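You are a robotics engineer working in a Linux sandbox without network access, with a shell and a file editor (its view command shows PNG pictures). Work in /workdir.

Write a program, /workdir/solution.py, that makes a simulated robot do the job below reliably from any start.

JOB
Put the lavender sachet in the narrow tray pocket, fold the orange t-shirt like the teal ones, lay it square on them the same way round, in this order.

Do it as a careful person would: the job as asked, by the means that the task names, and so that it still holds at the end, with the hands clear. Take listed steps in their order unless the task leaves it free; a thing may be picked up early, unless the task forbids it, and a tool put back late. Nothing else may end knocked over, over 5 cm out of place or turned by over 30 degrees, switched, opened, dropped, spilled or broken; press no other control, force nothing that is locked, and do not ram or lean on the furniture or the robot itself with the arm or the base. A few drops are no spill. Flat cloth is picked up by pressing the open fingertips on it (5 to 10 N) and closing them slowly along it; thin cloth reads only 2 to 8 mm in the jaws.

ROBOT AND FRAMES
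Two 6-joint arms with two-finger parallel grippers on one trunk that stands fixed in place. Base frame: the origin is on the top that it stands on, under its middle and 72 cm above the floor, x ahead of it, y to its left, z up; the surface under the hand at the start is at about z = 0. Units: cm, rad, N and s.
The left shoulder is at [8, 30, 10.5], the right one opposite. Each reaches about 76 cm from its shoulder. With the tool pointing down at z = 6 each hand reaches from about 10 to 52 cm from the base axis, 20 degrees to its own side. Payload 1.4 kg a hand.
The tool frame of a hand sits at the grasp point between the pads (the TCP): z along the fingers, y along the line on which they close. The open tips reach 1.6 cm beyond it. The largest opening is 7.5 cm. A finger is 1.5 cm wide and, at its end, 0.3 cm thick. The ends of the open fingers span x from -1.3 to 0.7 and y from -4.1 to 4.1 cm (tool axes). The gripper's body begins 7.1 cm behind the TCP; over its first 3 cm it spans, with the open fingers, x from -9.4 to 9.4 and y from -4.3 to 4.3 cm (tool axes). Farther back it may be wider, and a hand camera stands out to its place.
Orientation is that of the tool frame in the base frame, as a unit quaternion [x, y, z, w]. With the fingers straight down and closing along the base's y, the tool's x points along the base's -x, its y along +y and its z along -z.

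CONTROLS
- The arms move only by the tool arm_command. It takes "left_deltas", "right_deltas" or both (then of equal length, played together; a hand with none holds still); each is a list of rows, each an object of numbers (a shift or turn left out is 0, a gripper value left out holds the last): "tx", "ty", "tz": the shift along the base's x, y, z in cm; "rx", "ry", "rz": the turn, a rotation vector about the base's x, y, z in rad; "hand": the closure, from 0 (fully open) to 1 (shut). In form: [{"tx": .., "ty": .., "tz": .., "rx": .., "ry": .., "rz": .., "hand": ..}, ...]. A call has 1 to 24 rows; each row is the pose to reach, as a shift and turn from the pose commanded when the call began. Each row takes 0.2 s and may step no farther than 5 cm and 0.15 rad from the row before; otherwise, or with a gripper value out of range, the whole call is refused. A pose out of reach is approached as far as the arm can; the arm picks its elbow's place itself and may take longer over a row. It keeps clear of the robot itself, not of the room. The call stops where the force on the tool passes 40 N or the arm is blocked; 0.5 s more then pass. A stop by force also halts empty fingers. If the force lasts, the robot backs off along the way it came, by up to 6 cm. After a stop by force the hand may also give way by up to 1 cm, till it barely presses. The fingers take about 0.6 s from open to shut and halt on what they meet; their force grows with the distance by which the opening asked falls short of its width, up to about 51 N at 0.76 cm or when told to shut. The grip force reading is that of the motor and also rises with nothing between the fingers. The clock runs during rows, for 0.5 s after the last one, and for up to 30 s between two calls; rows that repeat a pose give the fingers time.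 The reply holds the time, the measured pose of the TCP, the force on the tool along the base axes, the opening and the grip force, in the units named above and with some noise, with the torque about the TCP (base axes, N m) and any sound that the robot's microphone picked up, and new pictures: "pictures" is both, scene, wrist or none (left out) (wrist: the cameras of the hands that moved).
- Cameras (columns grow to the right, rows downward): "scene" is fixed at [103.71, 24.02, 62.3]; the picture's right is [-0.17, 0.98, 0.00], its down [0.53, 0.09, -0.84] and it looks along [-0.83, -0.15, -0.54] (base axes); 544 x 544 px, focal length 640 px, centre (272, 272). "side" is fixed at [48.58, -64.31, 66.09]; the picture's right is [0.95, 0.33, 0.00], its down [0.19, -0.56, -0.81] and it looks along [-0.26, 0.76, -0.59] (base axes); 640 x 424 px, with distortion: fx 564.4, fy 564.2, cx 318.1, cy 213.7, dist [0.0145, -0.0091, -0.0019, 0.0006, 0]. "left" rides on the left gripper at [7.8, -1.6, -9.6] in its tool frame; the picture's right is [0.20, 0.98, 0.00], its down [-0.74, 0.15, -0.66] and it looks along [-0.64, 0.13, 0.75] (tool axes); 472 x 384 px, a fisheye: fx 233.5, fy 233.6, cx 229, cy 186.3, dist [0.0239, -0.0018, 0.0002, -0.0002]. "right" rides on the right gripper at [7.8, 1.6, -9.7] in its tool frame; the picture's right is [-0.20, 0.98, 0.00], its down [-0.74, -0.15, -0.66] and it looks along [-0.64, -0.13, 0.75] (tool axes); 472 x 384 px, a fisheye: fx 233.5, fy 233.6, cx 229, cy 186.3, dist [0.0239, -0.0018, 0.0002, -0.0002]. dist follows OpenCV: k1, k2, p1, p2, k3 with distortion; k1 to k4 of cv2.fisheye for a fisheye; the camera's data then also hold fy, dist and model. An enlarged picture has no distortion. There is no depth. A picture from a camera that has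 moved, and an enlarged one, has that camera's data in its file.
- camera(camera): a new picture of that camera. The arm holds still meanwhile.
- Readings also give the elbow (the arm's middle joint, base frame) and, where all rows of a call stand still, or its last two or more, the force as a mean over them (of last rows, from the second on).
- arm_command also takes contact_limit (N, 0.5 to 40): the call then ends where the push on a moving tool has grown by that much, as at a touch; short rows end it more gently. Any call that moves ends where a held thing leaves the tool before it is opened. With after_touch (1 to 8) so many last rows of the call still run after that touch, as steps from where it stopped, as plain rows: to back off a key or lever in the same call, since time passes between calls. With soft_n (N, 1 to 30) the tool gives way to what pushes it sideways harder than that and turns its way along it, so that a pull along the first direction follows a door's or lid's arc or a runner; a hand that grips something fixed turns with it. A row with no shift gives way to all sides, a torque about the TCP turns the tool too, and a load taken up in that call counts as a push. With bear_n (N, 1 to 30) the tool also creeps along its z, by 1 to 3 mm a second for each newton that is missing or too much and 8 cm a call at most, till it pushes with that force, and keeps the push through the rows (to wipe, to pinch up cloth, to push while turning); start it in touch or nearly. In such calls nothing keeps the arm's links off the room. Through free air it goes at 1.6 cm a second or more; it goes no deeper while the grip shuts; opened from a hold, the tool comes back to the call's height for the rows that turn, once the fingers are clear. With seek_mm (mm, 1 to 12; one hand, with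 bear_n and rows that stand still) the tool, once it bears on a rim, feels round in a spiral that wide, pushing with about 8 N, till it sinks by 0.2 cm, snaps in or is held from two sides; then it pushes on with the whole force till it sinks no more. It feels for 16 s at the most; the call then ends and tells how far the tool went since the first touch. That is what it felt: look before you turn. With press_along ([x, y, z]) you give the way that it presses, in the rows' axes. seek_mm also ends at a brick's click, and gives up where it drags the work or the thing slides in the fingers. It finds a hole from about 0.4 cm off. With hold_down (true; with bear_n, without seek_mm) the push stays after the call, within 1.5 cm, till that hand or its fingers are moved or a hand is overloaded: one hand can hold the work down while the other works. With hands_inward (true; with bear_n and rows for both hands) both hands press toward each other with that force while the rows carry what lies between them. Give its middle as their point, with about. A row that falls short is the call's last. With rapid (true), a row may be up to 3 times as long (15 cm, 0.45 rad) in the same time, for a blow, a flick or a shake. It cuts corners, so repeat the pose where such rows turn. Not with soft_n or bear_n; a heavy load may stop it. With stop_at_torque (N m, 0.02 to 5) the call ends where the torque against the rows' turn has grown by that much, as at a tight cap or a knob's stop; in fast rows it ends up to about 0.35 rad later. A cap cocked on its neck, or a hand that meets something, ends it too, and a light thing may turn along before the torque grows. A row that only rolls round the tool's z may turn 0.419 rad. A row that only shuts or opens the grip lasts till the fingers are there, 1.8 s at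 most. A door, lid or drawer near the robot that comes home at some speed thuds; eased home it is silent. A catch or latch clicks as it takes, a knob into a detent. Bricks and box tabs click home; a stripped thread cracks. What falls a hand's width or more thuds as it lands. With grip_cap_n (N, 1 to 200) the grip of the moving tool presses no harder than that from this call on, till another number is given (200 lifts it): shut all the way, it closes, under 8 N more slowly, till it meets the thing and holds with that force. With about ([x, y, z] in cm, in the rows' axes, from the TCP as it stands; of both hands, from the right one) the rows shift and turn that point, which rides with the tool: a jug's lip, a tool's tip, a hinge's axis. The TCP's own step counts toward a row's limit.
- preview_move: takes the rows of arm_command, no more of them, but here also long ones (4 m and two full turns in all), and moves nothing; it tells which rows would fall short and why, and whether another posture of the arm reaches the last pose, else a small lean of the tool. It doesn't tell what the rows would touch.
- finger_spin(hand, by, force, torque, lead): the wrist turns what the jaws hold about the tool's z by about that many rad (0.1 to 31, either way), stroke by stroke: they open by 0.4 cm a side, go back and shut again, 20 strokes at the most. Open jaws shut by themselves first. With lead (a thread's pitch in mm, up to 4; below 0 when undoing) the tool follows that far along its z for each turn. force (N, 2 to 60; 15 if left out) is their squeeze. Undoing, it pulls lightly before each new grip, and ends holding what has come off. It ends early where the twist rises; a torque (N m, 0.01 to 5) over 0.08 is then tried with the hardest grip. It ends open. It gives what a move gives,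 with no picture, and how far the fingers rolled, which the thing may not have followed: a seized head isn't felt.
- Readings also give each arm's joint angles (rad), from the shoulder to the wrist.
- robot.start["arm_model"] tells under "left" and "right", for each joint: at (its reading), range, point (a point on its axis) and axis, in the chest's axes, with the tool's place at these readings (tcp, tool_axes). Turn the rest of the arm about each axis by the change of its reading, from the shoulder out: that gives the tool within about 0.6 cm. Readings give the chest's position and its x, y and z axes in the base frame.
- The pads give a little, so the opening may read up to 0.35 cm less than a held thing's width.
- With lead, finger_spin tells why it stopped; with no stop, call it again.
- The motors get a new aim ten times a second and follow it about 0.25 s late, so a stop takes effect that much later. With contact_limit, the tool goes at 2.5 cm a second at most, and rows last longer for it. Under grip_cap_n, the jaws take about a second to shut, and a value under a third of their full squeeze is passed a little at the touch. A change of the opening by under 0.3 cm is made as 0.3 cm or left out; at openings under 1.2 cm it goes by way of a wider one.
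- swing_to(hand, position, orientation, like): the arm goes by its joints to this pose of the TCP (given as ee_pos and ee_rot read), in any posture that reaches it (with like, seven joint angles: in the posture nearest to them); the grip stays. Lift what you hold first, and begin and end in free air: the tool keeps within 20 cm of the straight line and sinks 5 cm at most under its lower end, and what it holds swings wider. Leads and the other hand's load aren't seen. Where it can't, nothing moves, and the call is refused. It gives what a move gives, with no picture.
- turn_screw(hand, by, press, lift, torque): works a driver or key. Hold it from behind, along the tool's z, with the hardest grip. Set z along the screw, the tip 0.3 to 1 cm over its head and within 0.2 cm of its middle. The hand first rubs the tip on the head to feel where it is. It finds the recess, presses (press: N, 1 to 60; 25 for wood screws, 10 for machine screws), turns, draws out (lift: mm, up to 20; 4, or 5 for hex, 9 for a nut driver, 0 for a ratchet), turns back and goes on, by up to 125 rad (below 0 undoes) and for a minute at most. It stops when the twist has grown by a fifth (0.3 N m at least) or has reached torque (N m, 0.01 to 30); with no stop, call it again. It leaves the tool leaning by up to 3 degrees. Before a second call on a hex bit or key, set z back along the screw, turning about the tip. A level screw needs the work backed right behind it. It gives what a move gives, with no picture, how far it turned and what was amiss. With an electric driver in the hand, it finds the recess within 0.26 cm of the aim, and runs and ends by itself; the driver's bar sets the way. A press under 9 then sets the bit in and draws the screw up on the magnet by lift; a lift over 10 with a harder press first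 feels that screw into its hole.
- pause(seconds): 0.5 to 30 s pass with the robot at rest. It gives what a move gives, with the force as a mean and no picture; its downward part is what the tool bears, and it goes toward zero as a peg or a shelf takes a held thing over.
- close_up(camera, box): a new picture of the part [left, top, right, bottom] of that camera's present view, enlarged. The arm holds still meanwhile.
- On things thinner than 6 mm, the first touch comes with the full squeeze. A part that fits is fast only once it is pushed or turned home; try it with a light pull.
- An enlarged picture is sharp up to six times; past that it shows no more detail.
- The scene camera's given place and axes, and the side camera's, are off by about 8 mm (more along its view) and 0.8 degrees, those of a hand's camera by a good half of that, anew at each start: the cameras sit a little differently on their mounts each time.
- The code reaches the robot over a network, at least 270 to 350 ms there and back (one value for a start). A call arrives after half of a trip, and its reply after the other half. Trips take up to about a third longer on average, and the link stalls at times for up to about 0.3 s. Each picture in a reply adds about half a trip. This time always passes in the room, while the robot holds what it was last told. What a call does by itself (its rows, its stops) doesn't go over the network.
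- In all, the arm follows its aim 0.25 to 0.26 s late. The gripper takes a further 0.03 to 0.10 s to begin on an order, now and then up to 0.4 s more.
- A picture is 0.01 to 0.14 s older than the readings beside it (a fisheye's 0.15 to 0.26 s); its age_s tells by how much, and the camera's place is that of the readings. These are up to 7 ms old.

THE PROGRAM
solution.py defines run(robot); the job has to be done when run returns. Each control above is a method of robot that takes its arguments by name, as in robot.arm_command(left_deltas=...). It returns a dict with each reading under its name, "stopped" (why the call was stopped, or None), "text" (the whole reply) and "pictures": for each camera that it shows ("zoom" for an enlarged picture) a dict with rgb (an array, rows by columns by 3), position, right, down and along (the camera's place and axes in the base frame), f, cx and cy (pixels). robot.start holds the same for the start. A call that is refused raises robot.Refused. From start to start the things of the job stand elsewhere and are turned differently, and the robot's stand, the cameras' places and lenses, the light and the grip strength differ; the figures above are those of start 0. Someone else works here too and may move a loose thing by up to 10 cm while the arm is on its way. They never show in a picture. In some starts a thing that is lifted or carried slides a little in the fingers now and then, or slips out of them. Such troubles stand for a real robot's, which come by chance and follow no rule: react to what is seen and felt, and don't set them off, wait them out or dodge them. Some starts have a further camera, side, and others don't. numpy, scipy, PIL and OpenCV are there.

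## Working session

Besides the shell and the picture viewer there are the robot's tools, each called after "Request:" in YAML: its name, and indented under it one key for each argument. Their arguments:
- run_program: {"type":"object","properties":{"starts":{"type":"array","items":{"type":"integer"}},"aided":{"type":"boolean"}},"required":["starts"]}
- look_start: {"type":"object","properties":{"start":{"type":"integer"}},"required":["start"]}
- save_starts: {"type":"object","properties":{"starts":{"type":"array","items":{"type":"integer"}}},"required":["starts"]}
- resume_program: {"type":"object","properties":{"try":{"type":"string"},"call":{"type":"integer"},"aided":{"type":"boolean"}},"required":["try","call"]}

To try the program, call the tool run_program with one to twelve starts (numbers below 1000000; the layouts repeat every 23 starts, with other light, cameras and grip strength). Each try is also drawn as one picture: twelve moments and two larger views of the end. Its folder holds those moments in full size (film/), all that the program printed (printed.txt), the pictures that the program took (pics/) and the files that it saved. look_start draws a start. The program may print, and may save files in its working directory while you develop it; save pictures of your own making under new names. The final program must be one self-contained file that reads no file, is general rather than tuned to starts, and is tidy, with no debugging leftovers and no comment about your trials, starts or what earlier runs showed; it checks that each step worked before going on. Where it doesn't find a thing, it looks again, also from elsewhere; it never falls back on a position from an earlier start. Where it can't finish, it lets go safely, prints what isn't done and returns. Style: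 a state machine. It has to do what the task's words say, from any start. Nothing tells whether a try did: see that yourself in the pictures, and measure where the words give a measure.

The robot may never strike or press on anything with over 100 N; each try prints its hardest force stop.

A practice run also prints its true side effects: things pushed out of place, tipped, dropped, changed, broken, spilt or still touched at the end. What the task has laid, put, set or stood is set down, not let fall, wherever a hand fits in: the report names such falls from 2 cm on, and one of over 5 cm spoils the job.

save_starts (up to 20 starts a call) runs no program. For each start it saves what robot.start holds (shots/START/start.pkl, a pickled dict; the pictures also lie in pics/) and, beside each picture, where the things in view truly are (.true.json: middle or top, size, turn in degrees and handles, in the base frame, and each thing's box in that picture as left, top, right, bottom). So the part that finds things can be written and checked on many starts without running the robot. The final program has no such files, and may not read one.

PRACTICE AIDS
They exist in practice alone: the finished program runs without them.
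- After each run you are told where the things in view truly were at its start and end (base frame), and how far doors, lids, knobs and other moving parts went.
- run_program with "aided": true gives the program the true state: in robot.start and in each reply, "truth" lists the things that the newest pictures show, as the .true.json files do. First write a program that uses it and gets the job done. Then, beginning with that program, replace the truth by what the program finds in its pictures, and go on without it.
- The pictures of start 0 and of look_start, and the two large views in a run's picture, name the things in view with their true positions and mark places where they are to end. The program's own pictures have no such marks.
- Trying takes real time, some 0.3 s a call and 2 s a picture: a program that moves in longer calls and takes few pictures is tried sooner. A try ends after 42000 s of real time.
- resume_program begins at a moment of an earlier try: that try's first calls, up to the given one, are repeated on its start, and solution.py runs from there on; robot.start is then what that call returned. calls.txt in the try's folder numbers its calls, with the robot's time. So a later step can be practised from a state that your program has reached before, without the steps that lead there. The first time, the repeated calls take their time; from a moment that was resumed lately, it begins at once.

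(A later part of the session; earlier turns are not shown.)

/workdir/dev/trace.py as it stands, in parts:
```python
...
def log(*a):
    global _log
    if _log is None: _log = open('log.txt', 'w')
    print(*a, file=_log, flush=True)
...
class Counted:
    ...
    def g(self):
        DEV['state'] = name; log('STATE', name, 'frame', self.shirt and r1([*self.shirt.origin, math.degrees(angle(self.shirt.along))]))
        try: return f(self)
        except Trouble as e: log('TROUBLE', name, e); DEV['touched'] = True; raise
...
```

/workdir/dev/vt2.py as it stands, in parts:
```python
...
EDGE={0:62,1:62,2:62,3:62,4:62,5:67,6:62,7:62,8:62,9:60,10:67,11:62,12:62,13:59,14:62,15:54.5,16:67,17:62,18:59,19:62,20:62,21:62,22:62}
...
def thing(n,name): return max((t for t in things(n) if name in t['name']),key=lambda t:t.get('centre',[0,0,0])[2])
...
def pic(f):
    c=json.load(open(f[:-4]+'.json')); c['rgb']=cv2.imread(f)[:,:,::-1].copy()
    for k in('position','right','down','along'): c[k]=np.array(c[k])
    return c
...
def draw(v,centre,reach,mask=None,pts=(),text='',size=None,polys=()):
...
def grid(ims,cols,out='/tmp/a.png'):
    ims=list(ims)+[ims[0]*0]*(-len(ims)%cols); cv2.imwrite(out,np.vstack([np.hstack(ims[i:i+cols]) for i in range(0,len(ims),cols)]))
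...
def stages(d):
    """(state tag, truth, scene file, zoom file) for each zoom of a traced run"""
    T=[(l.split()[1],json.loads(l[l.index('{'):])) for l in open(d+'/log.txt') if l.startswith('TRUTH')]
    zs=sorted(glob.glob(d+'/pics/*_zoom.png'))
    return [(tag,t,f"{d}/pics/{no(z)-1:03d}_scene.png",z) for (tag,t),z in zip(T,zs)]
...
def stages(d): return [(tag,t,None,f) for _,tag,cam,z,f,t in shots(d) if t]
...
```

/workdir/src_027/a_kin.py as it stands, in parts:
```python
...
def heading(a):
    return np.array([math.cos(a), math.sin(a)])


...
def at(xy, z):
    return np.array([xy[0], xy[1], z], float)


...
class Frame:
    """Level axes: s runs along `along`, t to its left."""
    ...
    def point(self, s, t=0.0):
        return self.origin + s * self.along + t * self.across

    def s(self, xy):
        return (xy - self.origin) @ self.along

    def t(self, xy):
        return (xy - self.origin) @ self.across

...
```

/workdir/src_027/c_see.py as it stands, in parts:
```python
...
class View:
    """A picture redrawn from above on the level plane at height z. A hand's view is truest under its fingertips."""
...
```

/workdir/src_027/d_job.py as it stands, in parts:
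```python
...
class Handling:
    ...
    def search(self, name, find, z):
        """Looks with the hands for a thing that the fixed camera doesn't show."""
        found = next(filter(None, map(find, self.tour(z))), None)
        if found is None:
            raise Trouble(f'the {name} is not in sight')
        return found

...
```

View /tmp/a.png

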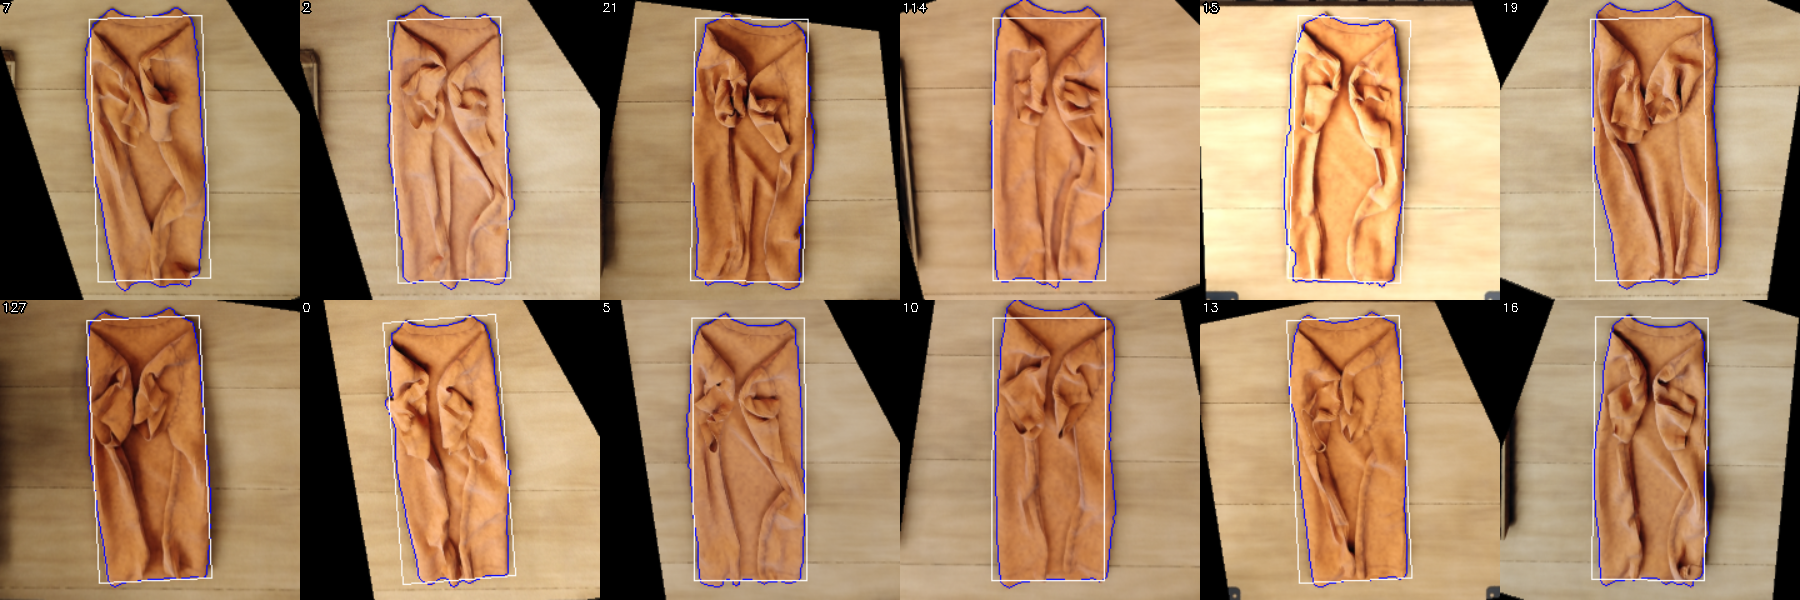

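```bash
cd /workdir && cat > top.py <<'EOF'
"""top.py run starts: packet on the table from above, in the frame of the half fold, with hands' landing and transfer grips"""
exec(open('/workdir/dev/vt2.py').read())
run=sys.argv[1]; ims=[]
for n in map(int,sys.argv[2:]):
    d=f'runs/{run}_start{n}'
    try: L=open(d+'/log.txt').read().splitlines(); i=[k for k,l in enumerate(L) if l.startswith('STATE check_fold')][0]
    except Exception: continue
    fr=eval(L[i].split('frame')[1]); S=Frame(fr[:2],heading(math.radians(fr[2]))); st=stages(d)
    x=[x for x in st if x[0]=='check_fold'][0]; t=x[1]; c=pic(x[3])
    # shift the camera so that the strip's neck agrees with the truth is not possible here: draw truth for reference
    v=View(c,2.0); H=lambda l:[np.array(eval(p))[:2] for p in re.findall(r'at(\[.*?\])',l)]
    W=[l for l in L[:i] if l.startswith('[')]; G=[l for l in L[i:] if l.startswith('[') and ', -0.2]' in l]
    pts=[(p,(0,0,255)) for p in H(W[-2])]+[(p,(0,255,255)) for p in H(W[-1])]+[(p,(255,0,0)) for l in G[:1] for p in H(l)]+[(p,(0,255,0)) for p in t['own_corners']]+[(t['neck'],(255,255,255))]
    ims.append(draw(v,S.point(8),16,None,pts,text=str(n),size=300,polys=[([S.point(s,t) for s,t in((-4,9.4),(19,9.4),(19,-9.4),(-4,-9.4))],(255,255,255)),(t['corners'],(0,255,0))]))
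grid(ims,6)
EOF
python top.py 027 7 2 21 114 15 19 127 0 5 10 13 16
```

```text
(no output)
```

View /tmp/a.png

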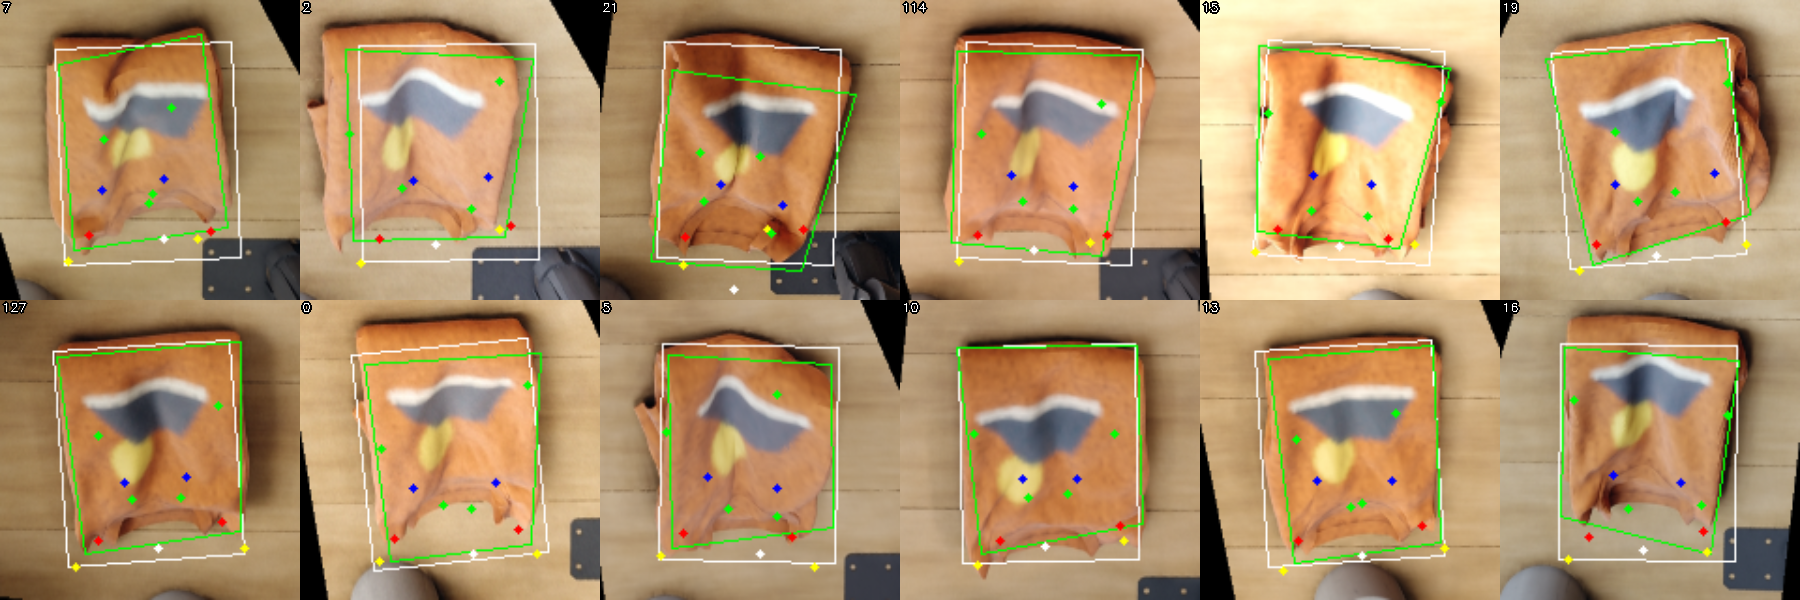

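```bash
cd /workdir && for v in 015 016 017 018 019 024; do echo "== $v"; grep -A10 "^def variants" dev/v$v.py | grep -v "^$" | head -9 | cut -c1-190; done; for s in src_014 src_015 src_016 src_017 src_018 src_021 src_024; do echo $s $(grep -h "PARTS = " $s/d_job.py | cut -c1-170); grep -h "swing_over({" $s/d_job.py | tail -1 | cut -c1-220; done; grep -h VARIANT runs/021_start*/log.txt
```

```text
== 015
def variants(job, n):
    v = ORDER.index(n) if n in ORDER else n
    sleeve = lambda ahead, crease: Part((27, 30, 33), 30, 18.7, 12.4, crease, ahead, 2.8, 1.7)
    job.PARTS = ((Part((4, 7), 7, 15.0, 11.6, 8.0, 0.0, 2.5, 1.3), sleeve(1.5, 9.0)),
                 (Part((7, 10), 10, 15.0, 11.8, 7.6, 0.0, 2.5, 1.3), sleeve(3.0, 9.0)),
                 (Part((12, 14), 14, 15.0, 12.0, 7.8, 0.0, 2.5, 1.3), Part((2, 4), 3.5, 15.0, 10.4, 8.0, 0.0, 2.5, 1.3), sleeve(0.0, 9.4)))[v % 3]
    job.DIP, job.MORE_DIP, job.BITE = ((0.2, 0.25, 4.0), (0.32, 0.0, 4.0), (0.2, 0.25, 3.2), (0.1, 0.3, 4.4))[v % 4]
    log('VARIANT folds', v % 3, 'gather', job.DIP, job.MORE_DIP, job.BITE)
def check_stack(self):
== 016
def variants(job, n):
    v = ORDER.index(n) if n in ORDER else n
    job.LANDING = (1.8, 2.8)[v % 2]
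    job.HELD, job.INNER = ((4.5, 4.0), (4.0, 4.6), (5.0, 3.6))[v % 3]
    job.RELEASE, job.LEAN = ((2.4, 0.1), (1.9, 0.0))[v // 2 % 2]
    log('VARIANT', job.LANDING, job.HELD, job.INNER, job.RELEASE, job.LEAN)
_check_stack = Job.check_stack
def check_stack(self):
    _check_stack(self)
== 017
def variants(job, n):
    v = ORDER.index(n) if n in ORDER else n
    job.Z_EDGE = (36.0, 39.0, 32.5)[v % 3]
    job.HELD = (5.0, 6.5)[v % 2]
    job.LANDING = (0.8, 1.8)[v // 2 % 2]
    log('VARIANT', job.Z_EDGE, job.HELD, job.LANDING)
_check_stack = Job.check_stack
def check_stack(self):
    _check_stack(self)
== 018
def variants(job, n):
    v = ORDER.index(n) if n in ORDER else n
    job.MODE = v % 3
    job.HELD = (3.5, 4.5)[v % 2]
    log('VARIANT', job.MODE, job.HELD)
_check_stack = Job.check_stack
def check_stack(self):
    _check_stack(self)
    self.arms.move({'left': To(at(self.pile.point(-10), 15), tool(angle(self.pile.along) - 1.3), WIDE_OPEN)}, look='wrist')
== 019
def variants(job, n):
    v = ORDER.index(n) if n in ORDER else n
    job.MODE = v % 3
    job.ARC = (7.5, 10.5)[v // 3 % 2]
    if v % 2: job.PARTS = (Part((8, 11), 11, 15.0, 12.0, 8.4, 0.0, 2.5, 1.3), Job.PARTS[1])
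    log('VARIANT mode', job.MODE, 'arc', job.ARC, 'hold', job.PARTS[0].held)
def around(job, far): return [at(job.shirt.point(s, t), z) for s in (-6, far) for t in (-11, 11) for z in (0, 12)]
_move = Arms.move
def move(self, *steps, **k):
== 024
def variants(job, n):
    v = ORDER.index(n) if n in ORDER else n
    job.MODE = (0, 2)[v % 2]
    job.PITCH = (0.0, 0.35)[v // 2 % 2]
    job.FREE = n in (19, 127, 3, 114)
    log('VARIANT mode', job.MODE, 'pitch', job.PITCH, 'free', job.FREE)
def around(job, far): return [at(job.shirt.point(s, t), z) for s in (-6, far) for t in (-11, 11) for z in (0, 12)]
_move = Arms.move
def move(self, *steps, **k):
src_014
        self.swing_over({hand: (at(shirt.point(3.3, shirt.t(grip.middle())), 3.0), self.arms.aim[hand][1], 10.5)
src_015 PARTS = (Part((4, 7), 7, 15.0, 11.6, 8.0, 0.0, 2.5, 1.3), Part((27, 30, 33), 30, 18.7, 12.2, 9.0, 1.5, 2.8, 1.7))
        self.swing_over({hand: (at(shirt.point(3.3, shirt.t(grip.middle())), 3.0), self.arms.aim[hand][1], 10.5)
src_016 PARTS = (Part((4, 7), 7, 15.0, 12.0, 8.2, 0.0, 2.5, 1.3), Part((27, 30, 33), 30, 18.7, 12.6, 8.8, 1.5, 2.8, 1.7))
        self.swing_over({hand: (at(landings[hand], 3.0), self.arms.aim[hand][1], 10.5) for hand in HANDS}, count=8, stride=3.5)
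src_017 PARTS = (Part((4, 7), 7, 15.0, 12.0, 8.2, 0.0, 2.5, 1.3), Part((27, 30, 33), 30, 18.7, 12.6, 8.8, 1.5, 2.8, 1.7))
        self.swing_over({hand: (landings[hand], R[hand], 10.5) for hand in HANDS}, count=8, stride=3.5)
src_018 PARTS = (Part((4, 7), 7, 15.0, 12.0, 8.2, 0.0, 2.5, 1.3), Part((27, 30, 33), 30, 18.7, 12.6, 8.8, 1.5, 2.8, 1.7))
        self.swing_over({hand: (landings[hand], R[hand], 10.5) for hand in HANDS}, count=8, stride=3.5)
src_021 PARTS = (Part((4, 7), 7, 15.0, 12.0, 8.2, 0.0, 2.5, 1.3), Part((27, 30, 33), 30, 18.7, 12.0, 8.4, 1.5, 2.8, 1.7))
        self.swing_over({hand: (landings[hand], R[hand], self.ARC) for hand in HANDS}, count=8, stride=3.5)
src_024 PARTS = (Part((4, 7), 7, 15.0, 12.0, 8.1, 0.0, 2.5, 1.3), Part((27, 30, 33), 30, 18.7, 12.0, 8.3, 1.1, 2.8, 1.7))
        self.swing_over({hand: (landings[hand], R[hand], self.ARC) for hand in HANDS}, count=8, stride=3.5)grep: runs/021_start*/log.txt: No such file or directory
```

```bash
cd /workdir && ls runs | sed 's/_start/ /' | awk '{a[$1]=a[$1]" "$2} END{for(k in a) print k, a[k]}' | sort | tail -9; for d in runs/023_start* runs/025_start*; do echo $d $(grep -h VARIANT $d/log.txt); done 2>/dev/null
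```

```text
016  11 13 14 16 17 18 19 21 22 6 7 9
017  1 15 16 17 18 19 21 22 5 6 7 9
018  1 10 13 15 17 19 2 21 22 6 7 9
020  102 111 15
023  10 111 114 127 147 15 19 2 21 3 6 7
024  111 114 127 147 15 18 19 2 21 3 7 9
025  111 114 127 147 15 18 19 2 21 3 7 9
026  114 200 201 202 203 204 205 206 207 208 209 210
027  0 10 114 127 13 15 16 19 2 21 5 7
runs/023_start10 VARIANT mode 2 arc 7.5 hold 7
runs/023_start111 VARIANT mode 2 arc 7.5 hold 7
runs/023_start114 VARIANT mode 1 arc 7.5 hold 11
runs/023_start127 VARIANT mode 2 arc 10.5 hold 11
runs/023_start147 VARIANT mode 0 arc 10.5 hold 11
runs/023_start15 VARIANT mode 0 arc 10.5 hold 11
runs/023_start19 VARIANT mode 1 arc 10.5 hold 7
runs/023_start2 VARIANT mode 1 arc 7.5 hold 11
runs/023_start21 VARIANT mode 2 arc 10.5 hold 11
runs/023_start3 VARIANT mode 1 arc 10.5 hold 7
runs/023_start6 VARIANT mode 0 arc 7.5 hold 7
runs/023_start7 VARIANT mode 0 arc 7.5 hold 7
runs/025_start111 VARIANT mirror 0.55 arc 11.5
runs/025_start114 VARIANT mirror 0.55 arc 11.5
runs/025_start127 VARIANT mirror -0.1 arc 11.5
runs/025_start147 VARIANT mirror 0.55 arc 16.0
runs/025_start15 VARIANT mirror 0.55 arc 16.0
runs/025_start18 VARIANT mirror -0.1 arc 16.0
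runs/025_start19 VARIANT mirror -0.1 arc 16.0
runs/025_start2 VARIANT mirror -0.1 arc 11.5
runs/025_start21 VARIANT mirror -0.1 arc 16.0
runs/025_start3 VARIANT mirror 0.55 arc 16.0
runs/025_start7 VARIANT mirror 0.55 arc 11.5
runs/025_start9 VARIANT mirror -0.1 arc 11.5
```

```bash
cd /workdir && python top.py 023 10 111 114 2 6 7 127 147 15 19 21 3; cp /tmp/a.png /tmp/b1.png; python top.py 025 127 2 7 9 15 18 19 21 3; python -c "
import cv2,numpy as np
cv2.imwrite('/tmp/a.png',np.vstack([cv2.imread('/tmp/b1.png'),cv2.imread('/tmp/a.png')]))"
```

```text
(no output)
```

View /tmp/a.png

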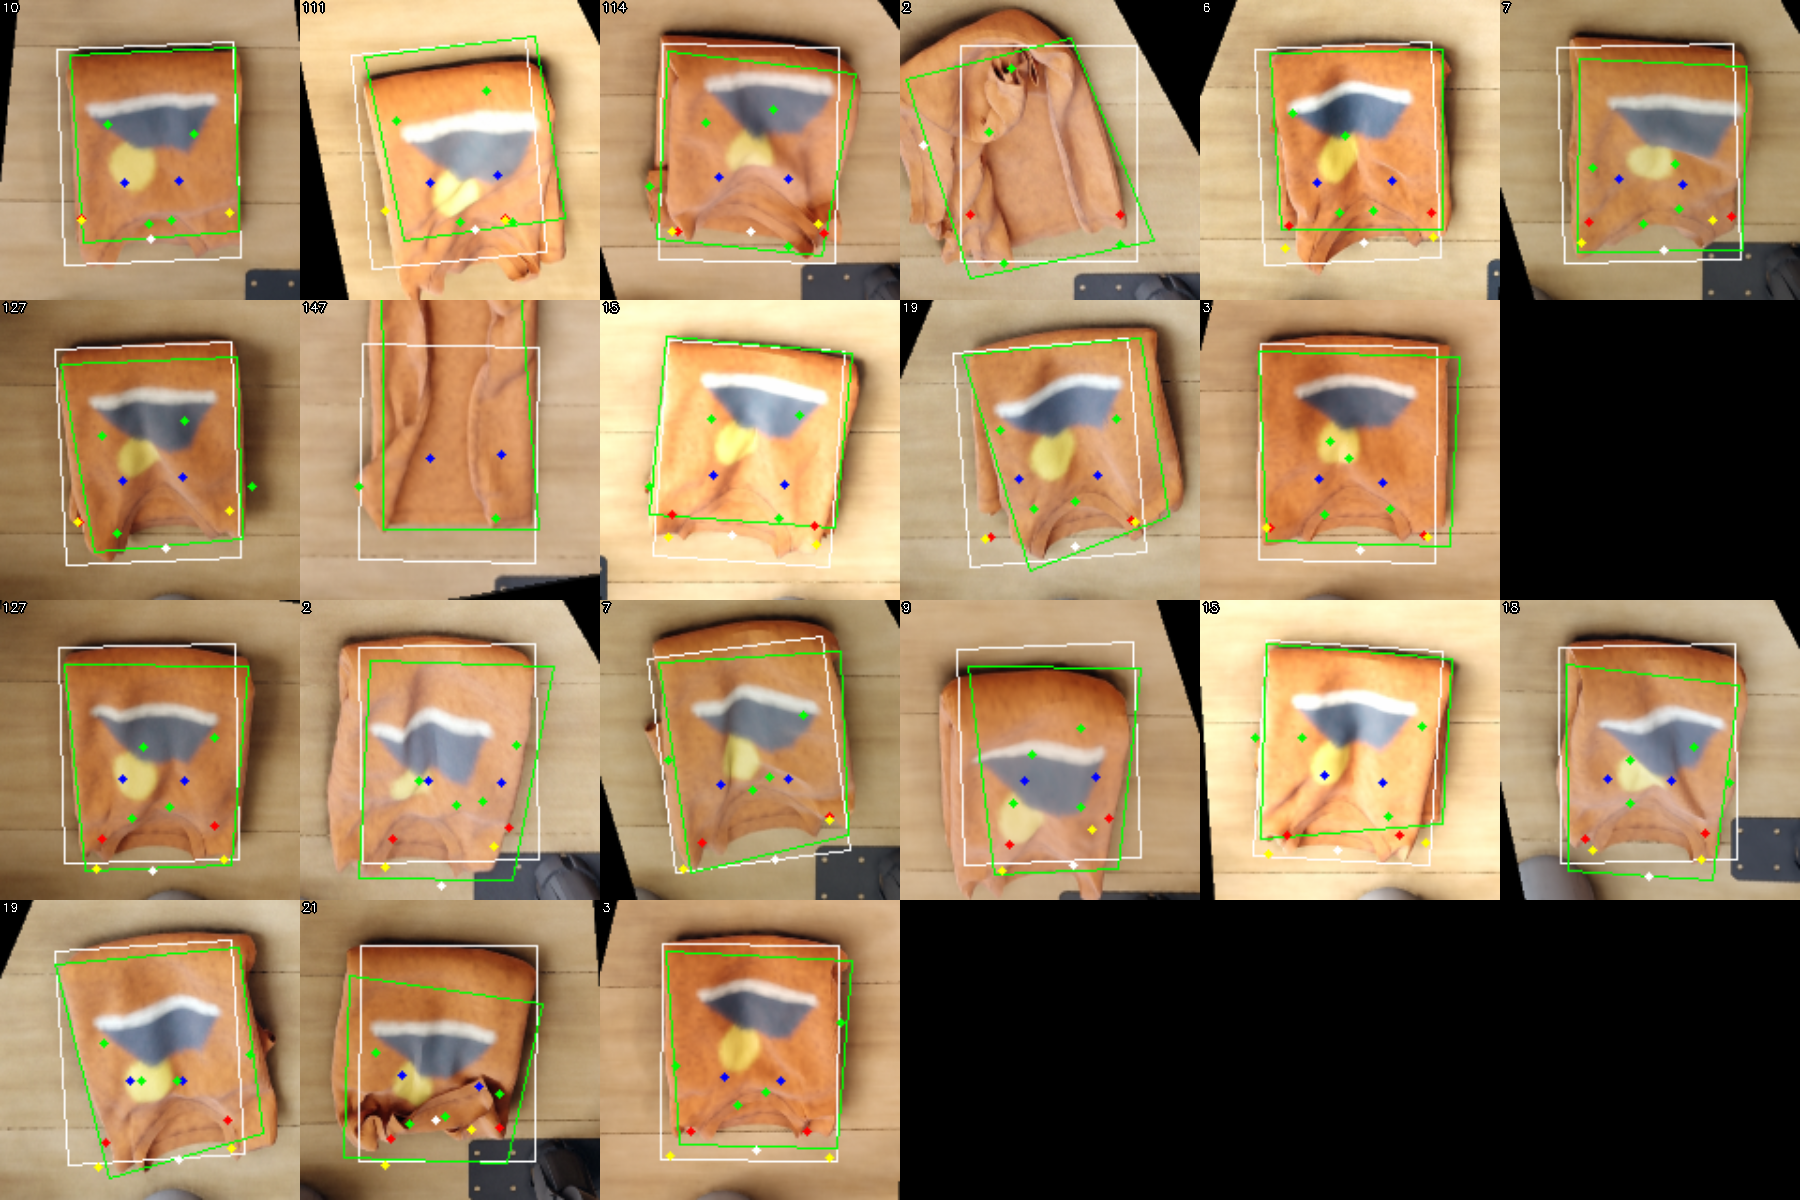

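```bash
cd /workdir && cat > sf.py <<'EOF'
"""sf.py run starts: side folds in the shirt's frame"""
exec(open('/workdir/dev/vt2.py').read())
R=lambda v:np.round(np.array(v,float),1).tolist()
run=sys.argv[1]
for n in map(int,sys.argv[2:]):
    d=f'runs/{run}_start{n}'
    try: L=open(d+'/log.txt').read().splitlines(); I=[k for k,l in enumerate(L) if l.startswith('STATE fold_sides')]; fr=eval(L[I[0]].split('frame')[1])
    except Exception: continue
    S=Frame(fr[:2],heading(math.radians(fr[2]))); P=lambda p:R([S.s(np.array(p[:2])),S.t(np.array(p[:2]))])
    a=[x for x in stages(d) if x[0]=='check_flat'][-1][1]; out=f"{n:3d} hemc {[P(p) for p in a['own_corners'][:2]]}"
    for i,j in list(zip(I,I[1:]))[0:3:2]:
        B=L[i:j]; g=[l for l in B if 'GRIP' in l][-1]; k=[m for m,l in enumerate(B) if l.startswith('[') and ', -0.9]' in l][-1]
        at_=lambda l:P(eval(re.search(r'at(\[.*?\])',l)[1])); hw=[l.split()[-1] for l in B if 'half_width' in l][-1]
        out+=f" | {g.split()[1][0]} hw{hw} grip{P(eval(re.search(r'\[.*?\]',g)[0]))} yaw{g.split('yaw')[1].split()[0]} shut{at_(B[k])} {re.search(r'w[0-9.]+',B[k])[0]} land{at_(B[k+1])}"
    print(out)
EOF
python sf.py 027 7 2 21 114 15 19 127 0 5 10 13 16
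```

```text
  7 hemc [[-0.1, -15.3], [1.3, 12.9]] | l hw16.1 grip[7.1, 15.7] yaw2 shut[7.2, 14.0] w0.25 land[7.3, 3.0] | r hw15.5 grip[7.0, -16.1] yaw2 shut[7.1, -15.1] w0.23 land[7.0, -2.4]
  2 hemc [[0.0, -14.0], [2.6, 15.4]] | l hw15.8 grip[7.0, 15.0] yaw2 shut[7.2, 13.4] w0.36 land[7.2, 3.7] | r hw15.2 grip[7.0, -15.3] yaw2 shut[7.1, -13.8] w0.23 land[6.7, -3.7]
 21 hemc [[-0.2, -14.0], [2.1, 16.5]] | l hw16.3 grip[7.0, 15.8] yaw-1 shut[7.3, 14.2] w0.26 land[7.1, 2.9] | r hw15.4 grip[7.0, -15.2] yaw-1 shut[7.1, -14.0] w0.2 land[6.7, -3.8]
114 hemc [[1.5, -14.2], [3.1, 15.2]] | l hw16.1 grip[7.0, 15.2] yaw0 shut[7.1, 13.6] w0.23 land[7.0, 3.5] | r hw15.1 grip[7.0, -14.9] yaw0 shut[7.0, -13.5] w0.23 land[6.8, -3.8]
 15 hemc [[0.3, -13.7], [-0.5, 14.1]] | l hw15.4 grip[7.1, 14.4] yaw-2 shut[7.3, 12.9] w0.23 land[7.1, 4.5] | r hw15.2 grip[7.0, -16.6] yaw-2 shut[7.1, -14.7] w0.23 land[6.9, -2.0]
 19 hemc [[1.4, -14.1], [2.3, 14.6]] | l hw16.3 grip[7.0, 16.1] yaw1 shut[7.3, 14.4] w0.23 land[7.2, 2.7] | r hw16.2 grip[7.0, -14.3] yaw1 shut[7.2, -12.8] w0.39 land[7.2, -4.4]
127 hemc [[0.3, -15.0], [0.4, 13.3]] | l hw15.8 grip[7.0, 15.5] yaw3 shut[7.3, 13.7] w0.36 land[6.8, 3.0] | r hw15.4 grip[7.0, -15.8] yaw3 shut[7.1, -14.2] w0.21 land[7.0, -2.9]
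  0 hemc [[-0.4, -14.5], [1.9, 14.3]] | l hw14.9 grip[7.0, 15.7] yaw4 shut[7.2, 13.7] w0.25 land[7.0, 3.3] | r hw15.3 grip[7.1, -16.3] yaw4 shut[7.2, -14.8] w0.23 land[7.0, -2.4]
  5 hemc [[0.8, -13.7], [1.2, 13.8]] | l hw15.1 grip[7.1, 15.0] yaw1 shut[7.2, 13.5] w0.26 land[7.2, 3.8] | r hw14.3 grip[7.0, -15.3] yaw1 shut[7.3, -13.6] w0.67 land[6.9, -3.4]
 10 hemc [[1.0, -14.1], [2.1, 14.6]] | l hw16.0 grip[7.0, 15.5] yaw0 shut[7.4, 13.8] w0.23 land[7.1, 3.1] | r hw15.4 grip[7.0, -14.8] yaw0 shut[7.2, -13.5] w0.2 land[6.9, -3.8]
 13 hemc [[0.4, -14.1], [1.0, 14.4]] | l hw15.9 grip[7.0, 16.0] yaw3 shut[7.4, 14.1] w0.22 land[6.9, 2.9] | r hw15.3 grip[7.0, -15.6] yaw3 shut[7.1, -13.7] w0.28 land[7.0, -3.0]
 16 hemc [[-0.1, -13.0], [1.6, 14.6]] | l hw15.6 grip[7.0, 15.4] yaw-1 shut[7.3, 13.6] w0.24 land[7.2, 3.3] | r hw15.3 grip[7.0, -15.6] yaw-8 shut[7.4, -14.0] w0.24 land[7.3, -3.2]
```

```bash
cd /workdir && python - <<'EOF'
exec(open('/workdir/dev/vt2.py').read())
for n in range(23):
    t=thing(n,'teal'); tr=thing(n,'laundry tray'); f=Frame(t['centre'][:2],heading(math.radians(t['yaw']-90))); T=Frame(tr['centre'][:2],heading(math.radians(tr['yaw']-90)))
    lane=np.clip(f.point(3.45)[1]-34,-17,3)
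    L=open(f'/tmp/mock/start{n}/log.txt').read()
    print(n,'lane %.1f'%lane,'edge',EDGE[n],'pile',t['centre'][:2],t['yaw'],'tray near corner',np.round(T.point(-16.8,-12),1),'far',np.round(T.point(16.8,-12),1), re.findall(r'LAND.*',L)[0][5:])
EOF
```

```text
0 lane -4.1 edge 62 pile [30.9, 29.8] 91.0 tray near corner [17.5 17.7] far [51.1 18.3] l [15.6, 4.5, 3.0] yaw-125 z[-0.04, -0.43, -0.9] y[0.85, -0.49, 0.2] r [15.2, -10.9, 3.0] yaw122 z[-0.02, 0.43, -0.9] y[-0.87, -0.45, -0.2]
1 lane 1.5 edge 62 pile [28.3, 35.9] 84.0 tray near corner [13.4 25.6] far [46.9 22.1] l [14.7, 8.8, 3.0] yaw-124 z[-0.03, -0.43, -0.9] y[0.85, -0.49, 0.2] r [14.9, -6.4, 3.0] yaw123 z[-0.02, 0.43, -0.9] y[-0.87, -0.46, -0.2]
2 lane -13.3 edge 62 pile [31.2, 20.6] 92.0 tray near corner [17.9  8.3] far [51.5  9.5] l [16.4, -5.0, 3.0] yaw-125 z[-0.04, -0.43, -0.9] y[0.84, -0.5, 0.2] r [16.1, -20.1, 3.0] yaw112 z[-0.34, 0.26, -0.9] y[-0.87, -0.45, 0.2]
3 lane -3.9 edge 62 pile [30.4, 29.9] 94.0 tray near corner [17.6 17.2] far [51.1 19.5] l [14.9, 3.6, 3.0] yaw-125 z[-0.03, -0.43, -0.9] y[0.85, -0.49, 0.2] r [14.7, -11.5, 3.0] yaw123 z[-0.02, 0.43, -0.9] y[-0.87, -0.46, -0.2]
4 lane -3.8 edge 62 pile [30.5, 30.1] 92.0 tray near corner [17.  18.1] far [50.6 18.7] l [15.0, 3.8, 3.0] yaw-125 z[-0.04, -0.43, -0.9] y[0.85, -0.5, 0.2] r [14.5, -11.4, 3.0] yaw122 z[-0.02, 0.43, -0.9] y[-0.87, -0.45, -0.2]
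5 lane -8.0 edge 67 pile [33.4, 26.1] 88.0 tray near corner [19.1 15.1] far [52.6 13.3] l [15.5, 0.6, 3.0] yaw-124 z[-0.03, -0.43, -0.9] y[0.85, -0.48, 0.2] r [15.3, -14.5, 3.0] yaw123 z[-0.02, 0.43, -0.9] y[-0.87, -0.46, -0.2]
6 lane -4.0 edge 62 pile [30.0, 30.0] 90.0 tray near corner [16.1 18.5] far [49.7 17.9] l [15.1, 3.9, 3.0] yaw-125 z[-0.04, -0.43, -0.9] y[0.85, -0.49, 0.2] r [14.8, -11.3, 3.0] yaw122 z[-0.02, 0.43, -0.9] y[-0.87, -0.45, -0.2]
7 lane -13.3 edge 62 pile [31.2, 20.8] 89.0 tray near corner [17.3  9.2] far [50.9  8.6] l [16.1, -5.1, 3.0] yaw-125 z[-0.04, -0.43, -0.9] y[0.85, -0.49, 0.2] r [16.0, -20.1, 3.0] yaw113 z[-0.34, 0.26, -0.9] y[-0.87, -0.45, 0.2]
8 lane -4.1 edge 62 pile [30.3, 29.8] 92.0 tray near corner [17.  17.5] far [50.6 18.7] l [14.9, 2.7, 3.0] yaw-124 z[-0.03, -0.43, -0.9] y[0.85, -0.48, 0.2] r [14.8, -12.5, 3.0] yaw123 z[-0.02, 0.43, -0.9] y[-0.86, -0.46, -0.2]
9 lane -15.2 edge 60 pile [30.9, 18.8] 90.0 tray near corner [17.2  7. ] far [50.8  7. ] l [16.4, -6.7, 3.0] yaw-125 z[-0.04, -0.43, -0.9] y[0.85, -0.49, 0.2] r [16.5, -21.9, 3.0] yaw112 z[-0.38, 0.34, -0.86] y[-0.87, -0.46, 0.2]
10 lane -9.0 edge 67 pile [33.5, 25.1] 88.0 tray near corner [19.2 14.1] far [52.7 12.3] l [15.0, -1.3, 3.0] yaw-126 z[-0.09, -0.5, -0.86] y[0.85, -0.49, 0.2] r [14.8, -16.4, 3.0] yaw121 z[0.03, 0.35, -0.94] y[-0.87, -0.46, -0.2]
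11 lane -4.6 edge 62 pile [29.5, 29.5] 89.0 tray near corner [15.7 18. ] far [49.3 17.4] l [15.2, 3.8, 3.0] yaw-125 z[-0.04, -0.43, -0.9] y[0.85, -0.5, 0.2] r [14.9, -11.4, 3.0] yaw122 z[-0.02, 0.43, -0.9] y[-0.87, -0.45, -0.2]
12 lane 3.0 edge 62 pile [28.7, 40.6] 90.0 tray near corner [15.1 28.8] far [48.7 28.8] l [14.9, 10.8, 3.0] yaw-124 z[-0.03, -0.43, -0.9] y[0.86, -0.48, 0.2] r [14.9, -4.5, 3.0] yaw123 z[-0.02, 0.43, -0.9] y[-0.86, -0.47, -0.2]
13 lane 3.0 edge 59 pile [25.9, 38.8] 90.0 tray near corner [12.2 27. ] far [45.8 27. ] l [12.5, 11.5, 3.0] yaw-125 z[-0.04, -0.43, -0.9] y[0.85, -0.5, 0.2] r [12.0, -3.6, 3.0] yaw122 z[-0.02, 0.43, -0.9] y[-0.87, -0.45, -0.2]
14 lane 1.5 edge 62 pile [28.7, 35.4] 91.0 tray near corner [15.3 23.4] far [48.9 24. ] l [14.9, 8.8, 3.0] yaw-124 z[-0.03, -0.43, -0.9] y[0.85, -0.48, 0.2] r [14.8, -6.5, 3.0] yaw123 z[-0.02, 0.43, -0.9] y[-0.86, -0.46, -0.2]
15 lane 3.0 edge 54.5 pile [25.6, 44.9] 90.0 tray near corner [11.8 33.4] far [45.4 32.8] l [11.2, 10.9, 3.0] yaw-125 z[-0.03, -0.43, -0.9] y[0.85, -0.49, 0.2] r [11.0, -4.2, 3.0] yaw124 z[-0.07, 0.51, -0.86] y[-0.87, -0.46, -0.2]
16 lane -10.2 edge 67 pile [35.9, 23.8] 90.0 tray near corner [22.2 12. ] far [55.8 12. ] l [15.0, -2.2, 3.0] yaw-124 z[-0.03, -0.43, -0.9] y[0.85, -0.48, 0.2] r [15.0, -17.5, 3.0] yaw118 z[-0.18, 0.34, -0.92] y[-0.88, -0.47, -0.0]
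17 lane 3.0 edge 62 pile [28.8, 39.7] 88.0 tray near corner [14.5 28.7] far [48.  26.9] l [14.6, 10.7, 3.0] yaw-125 z[-0.03, -0.43, -0.9] y[0.85, -0.49, 0.2] r [14.6, -4.3, 3.0] yaw123 z[-0.02, 0.43, -0.9] y[-0.87, -0.46, -0.2]
18 lane -8.8 edge 59 pile [26.4, 25.0] 94.0 tray near corner [13.6 12.3] far [47.1 14.6] l [13.8, 0.4, 3.0] yaw-125 z[-0.04, -0.43, -0.9] y[0.85, -0.49, 0.2] r [13.4, -14.9, 3.0] yaw122 z[-0.02, 0.43, -0.9] y[-0.87, -0.45, -0.2]
19 lane 3.0 edge 62 pile [30.7, 40.7] 93.0 tray near corner [17.4 28.5] far [51.  29.7] l [14.8, 10.3, 3.0] yaw-124 z[-0.03, -0.43, -0.9] y[0.86, -0.48, 0.2] r [14.9, -4.5, 3.0] yaw123 z[-0.03, 0.43, -0.9] y[-0.86, -0.47, -0.2]
20 lane 3.0 edge 62 pile [28.9, 40.2] 88.0 tray near corner [14.7 29.1] far [48.2 27.3] l [15.0, 11.3, 3.0] yaw-125 z[-0.04, -0.43, -0.9] y[0.85, -0.49, 0.2] r [14.9, -3.7, 3.0] yaw122 z[-0.02, 0.43, -0.9] y[-0.87, -0.45, -0.2]
21 lane -15.2 edge 62 pile [30.9, 18.8] 90.0 tray near corner [17.2  7. ] far [50.8  7. ] l [15.2, -9.2, 3.0] yaw-85 z[0.25, -0.35, -0.9] y[0.96, 0.17, 0.2] r [15.5, -24.2, 3.0] yaw15 z[-0.3, -0.31, -0.9] y[-0.34, 0.92, -0.2]
22 lane -13.5 edge 62 pile [28.9, 20.2] 95.0 tray near corner [16.3  7.3] far [49.8 10.2] l [15.9, -6.2, 3.0] yaw-124 z[-0.03, -0.43, -0.9] y[0.85, -0.48, 0.2] r [16.0, -21.2, 3.0] yaw112 z[-0.38, 0.34, -0.86] y[-0.86, -0.46, 0.2]
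```

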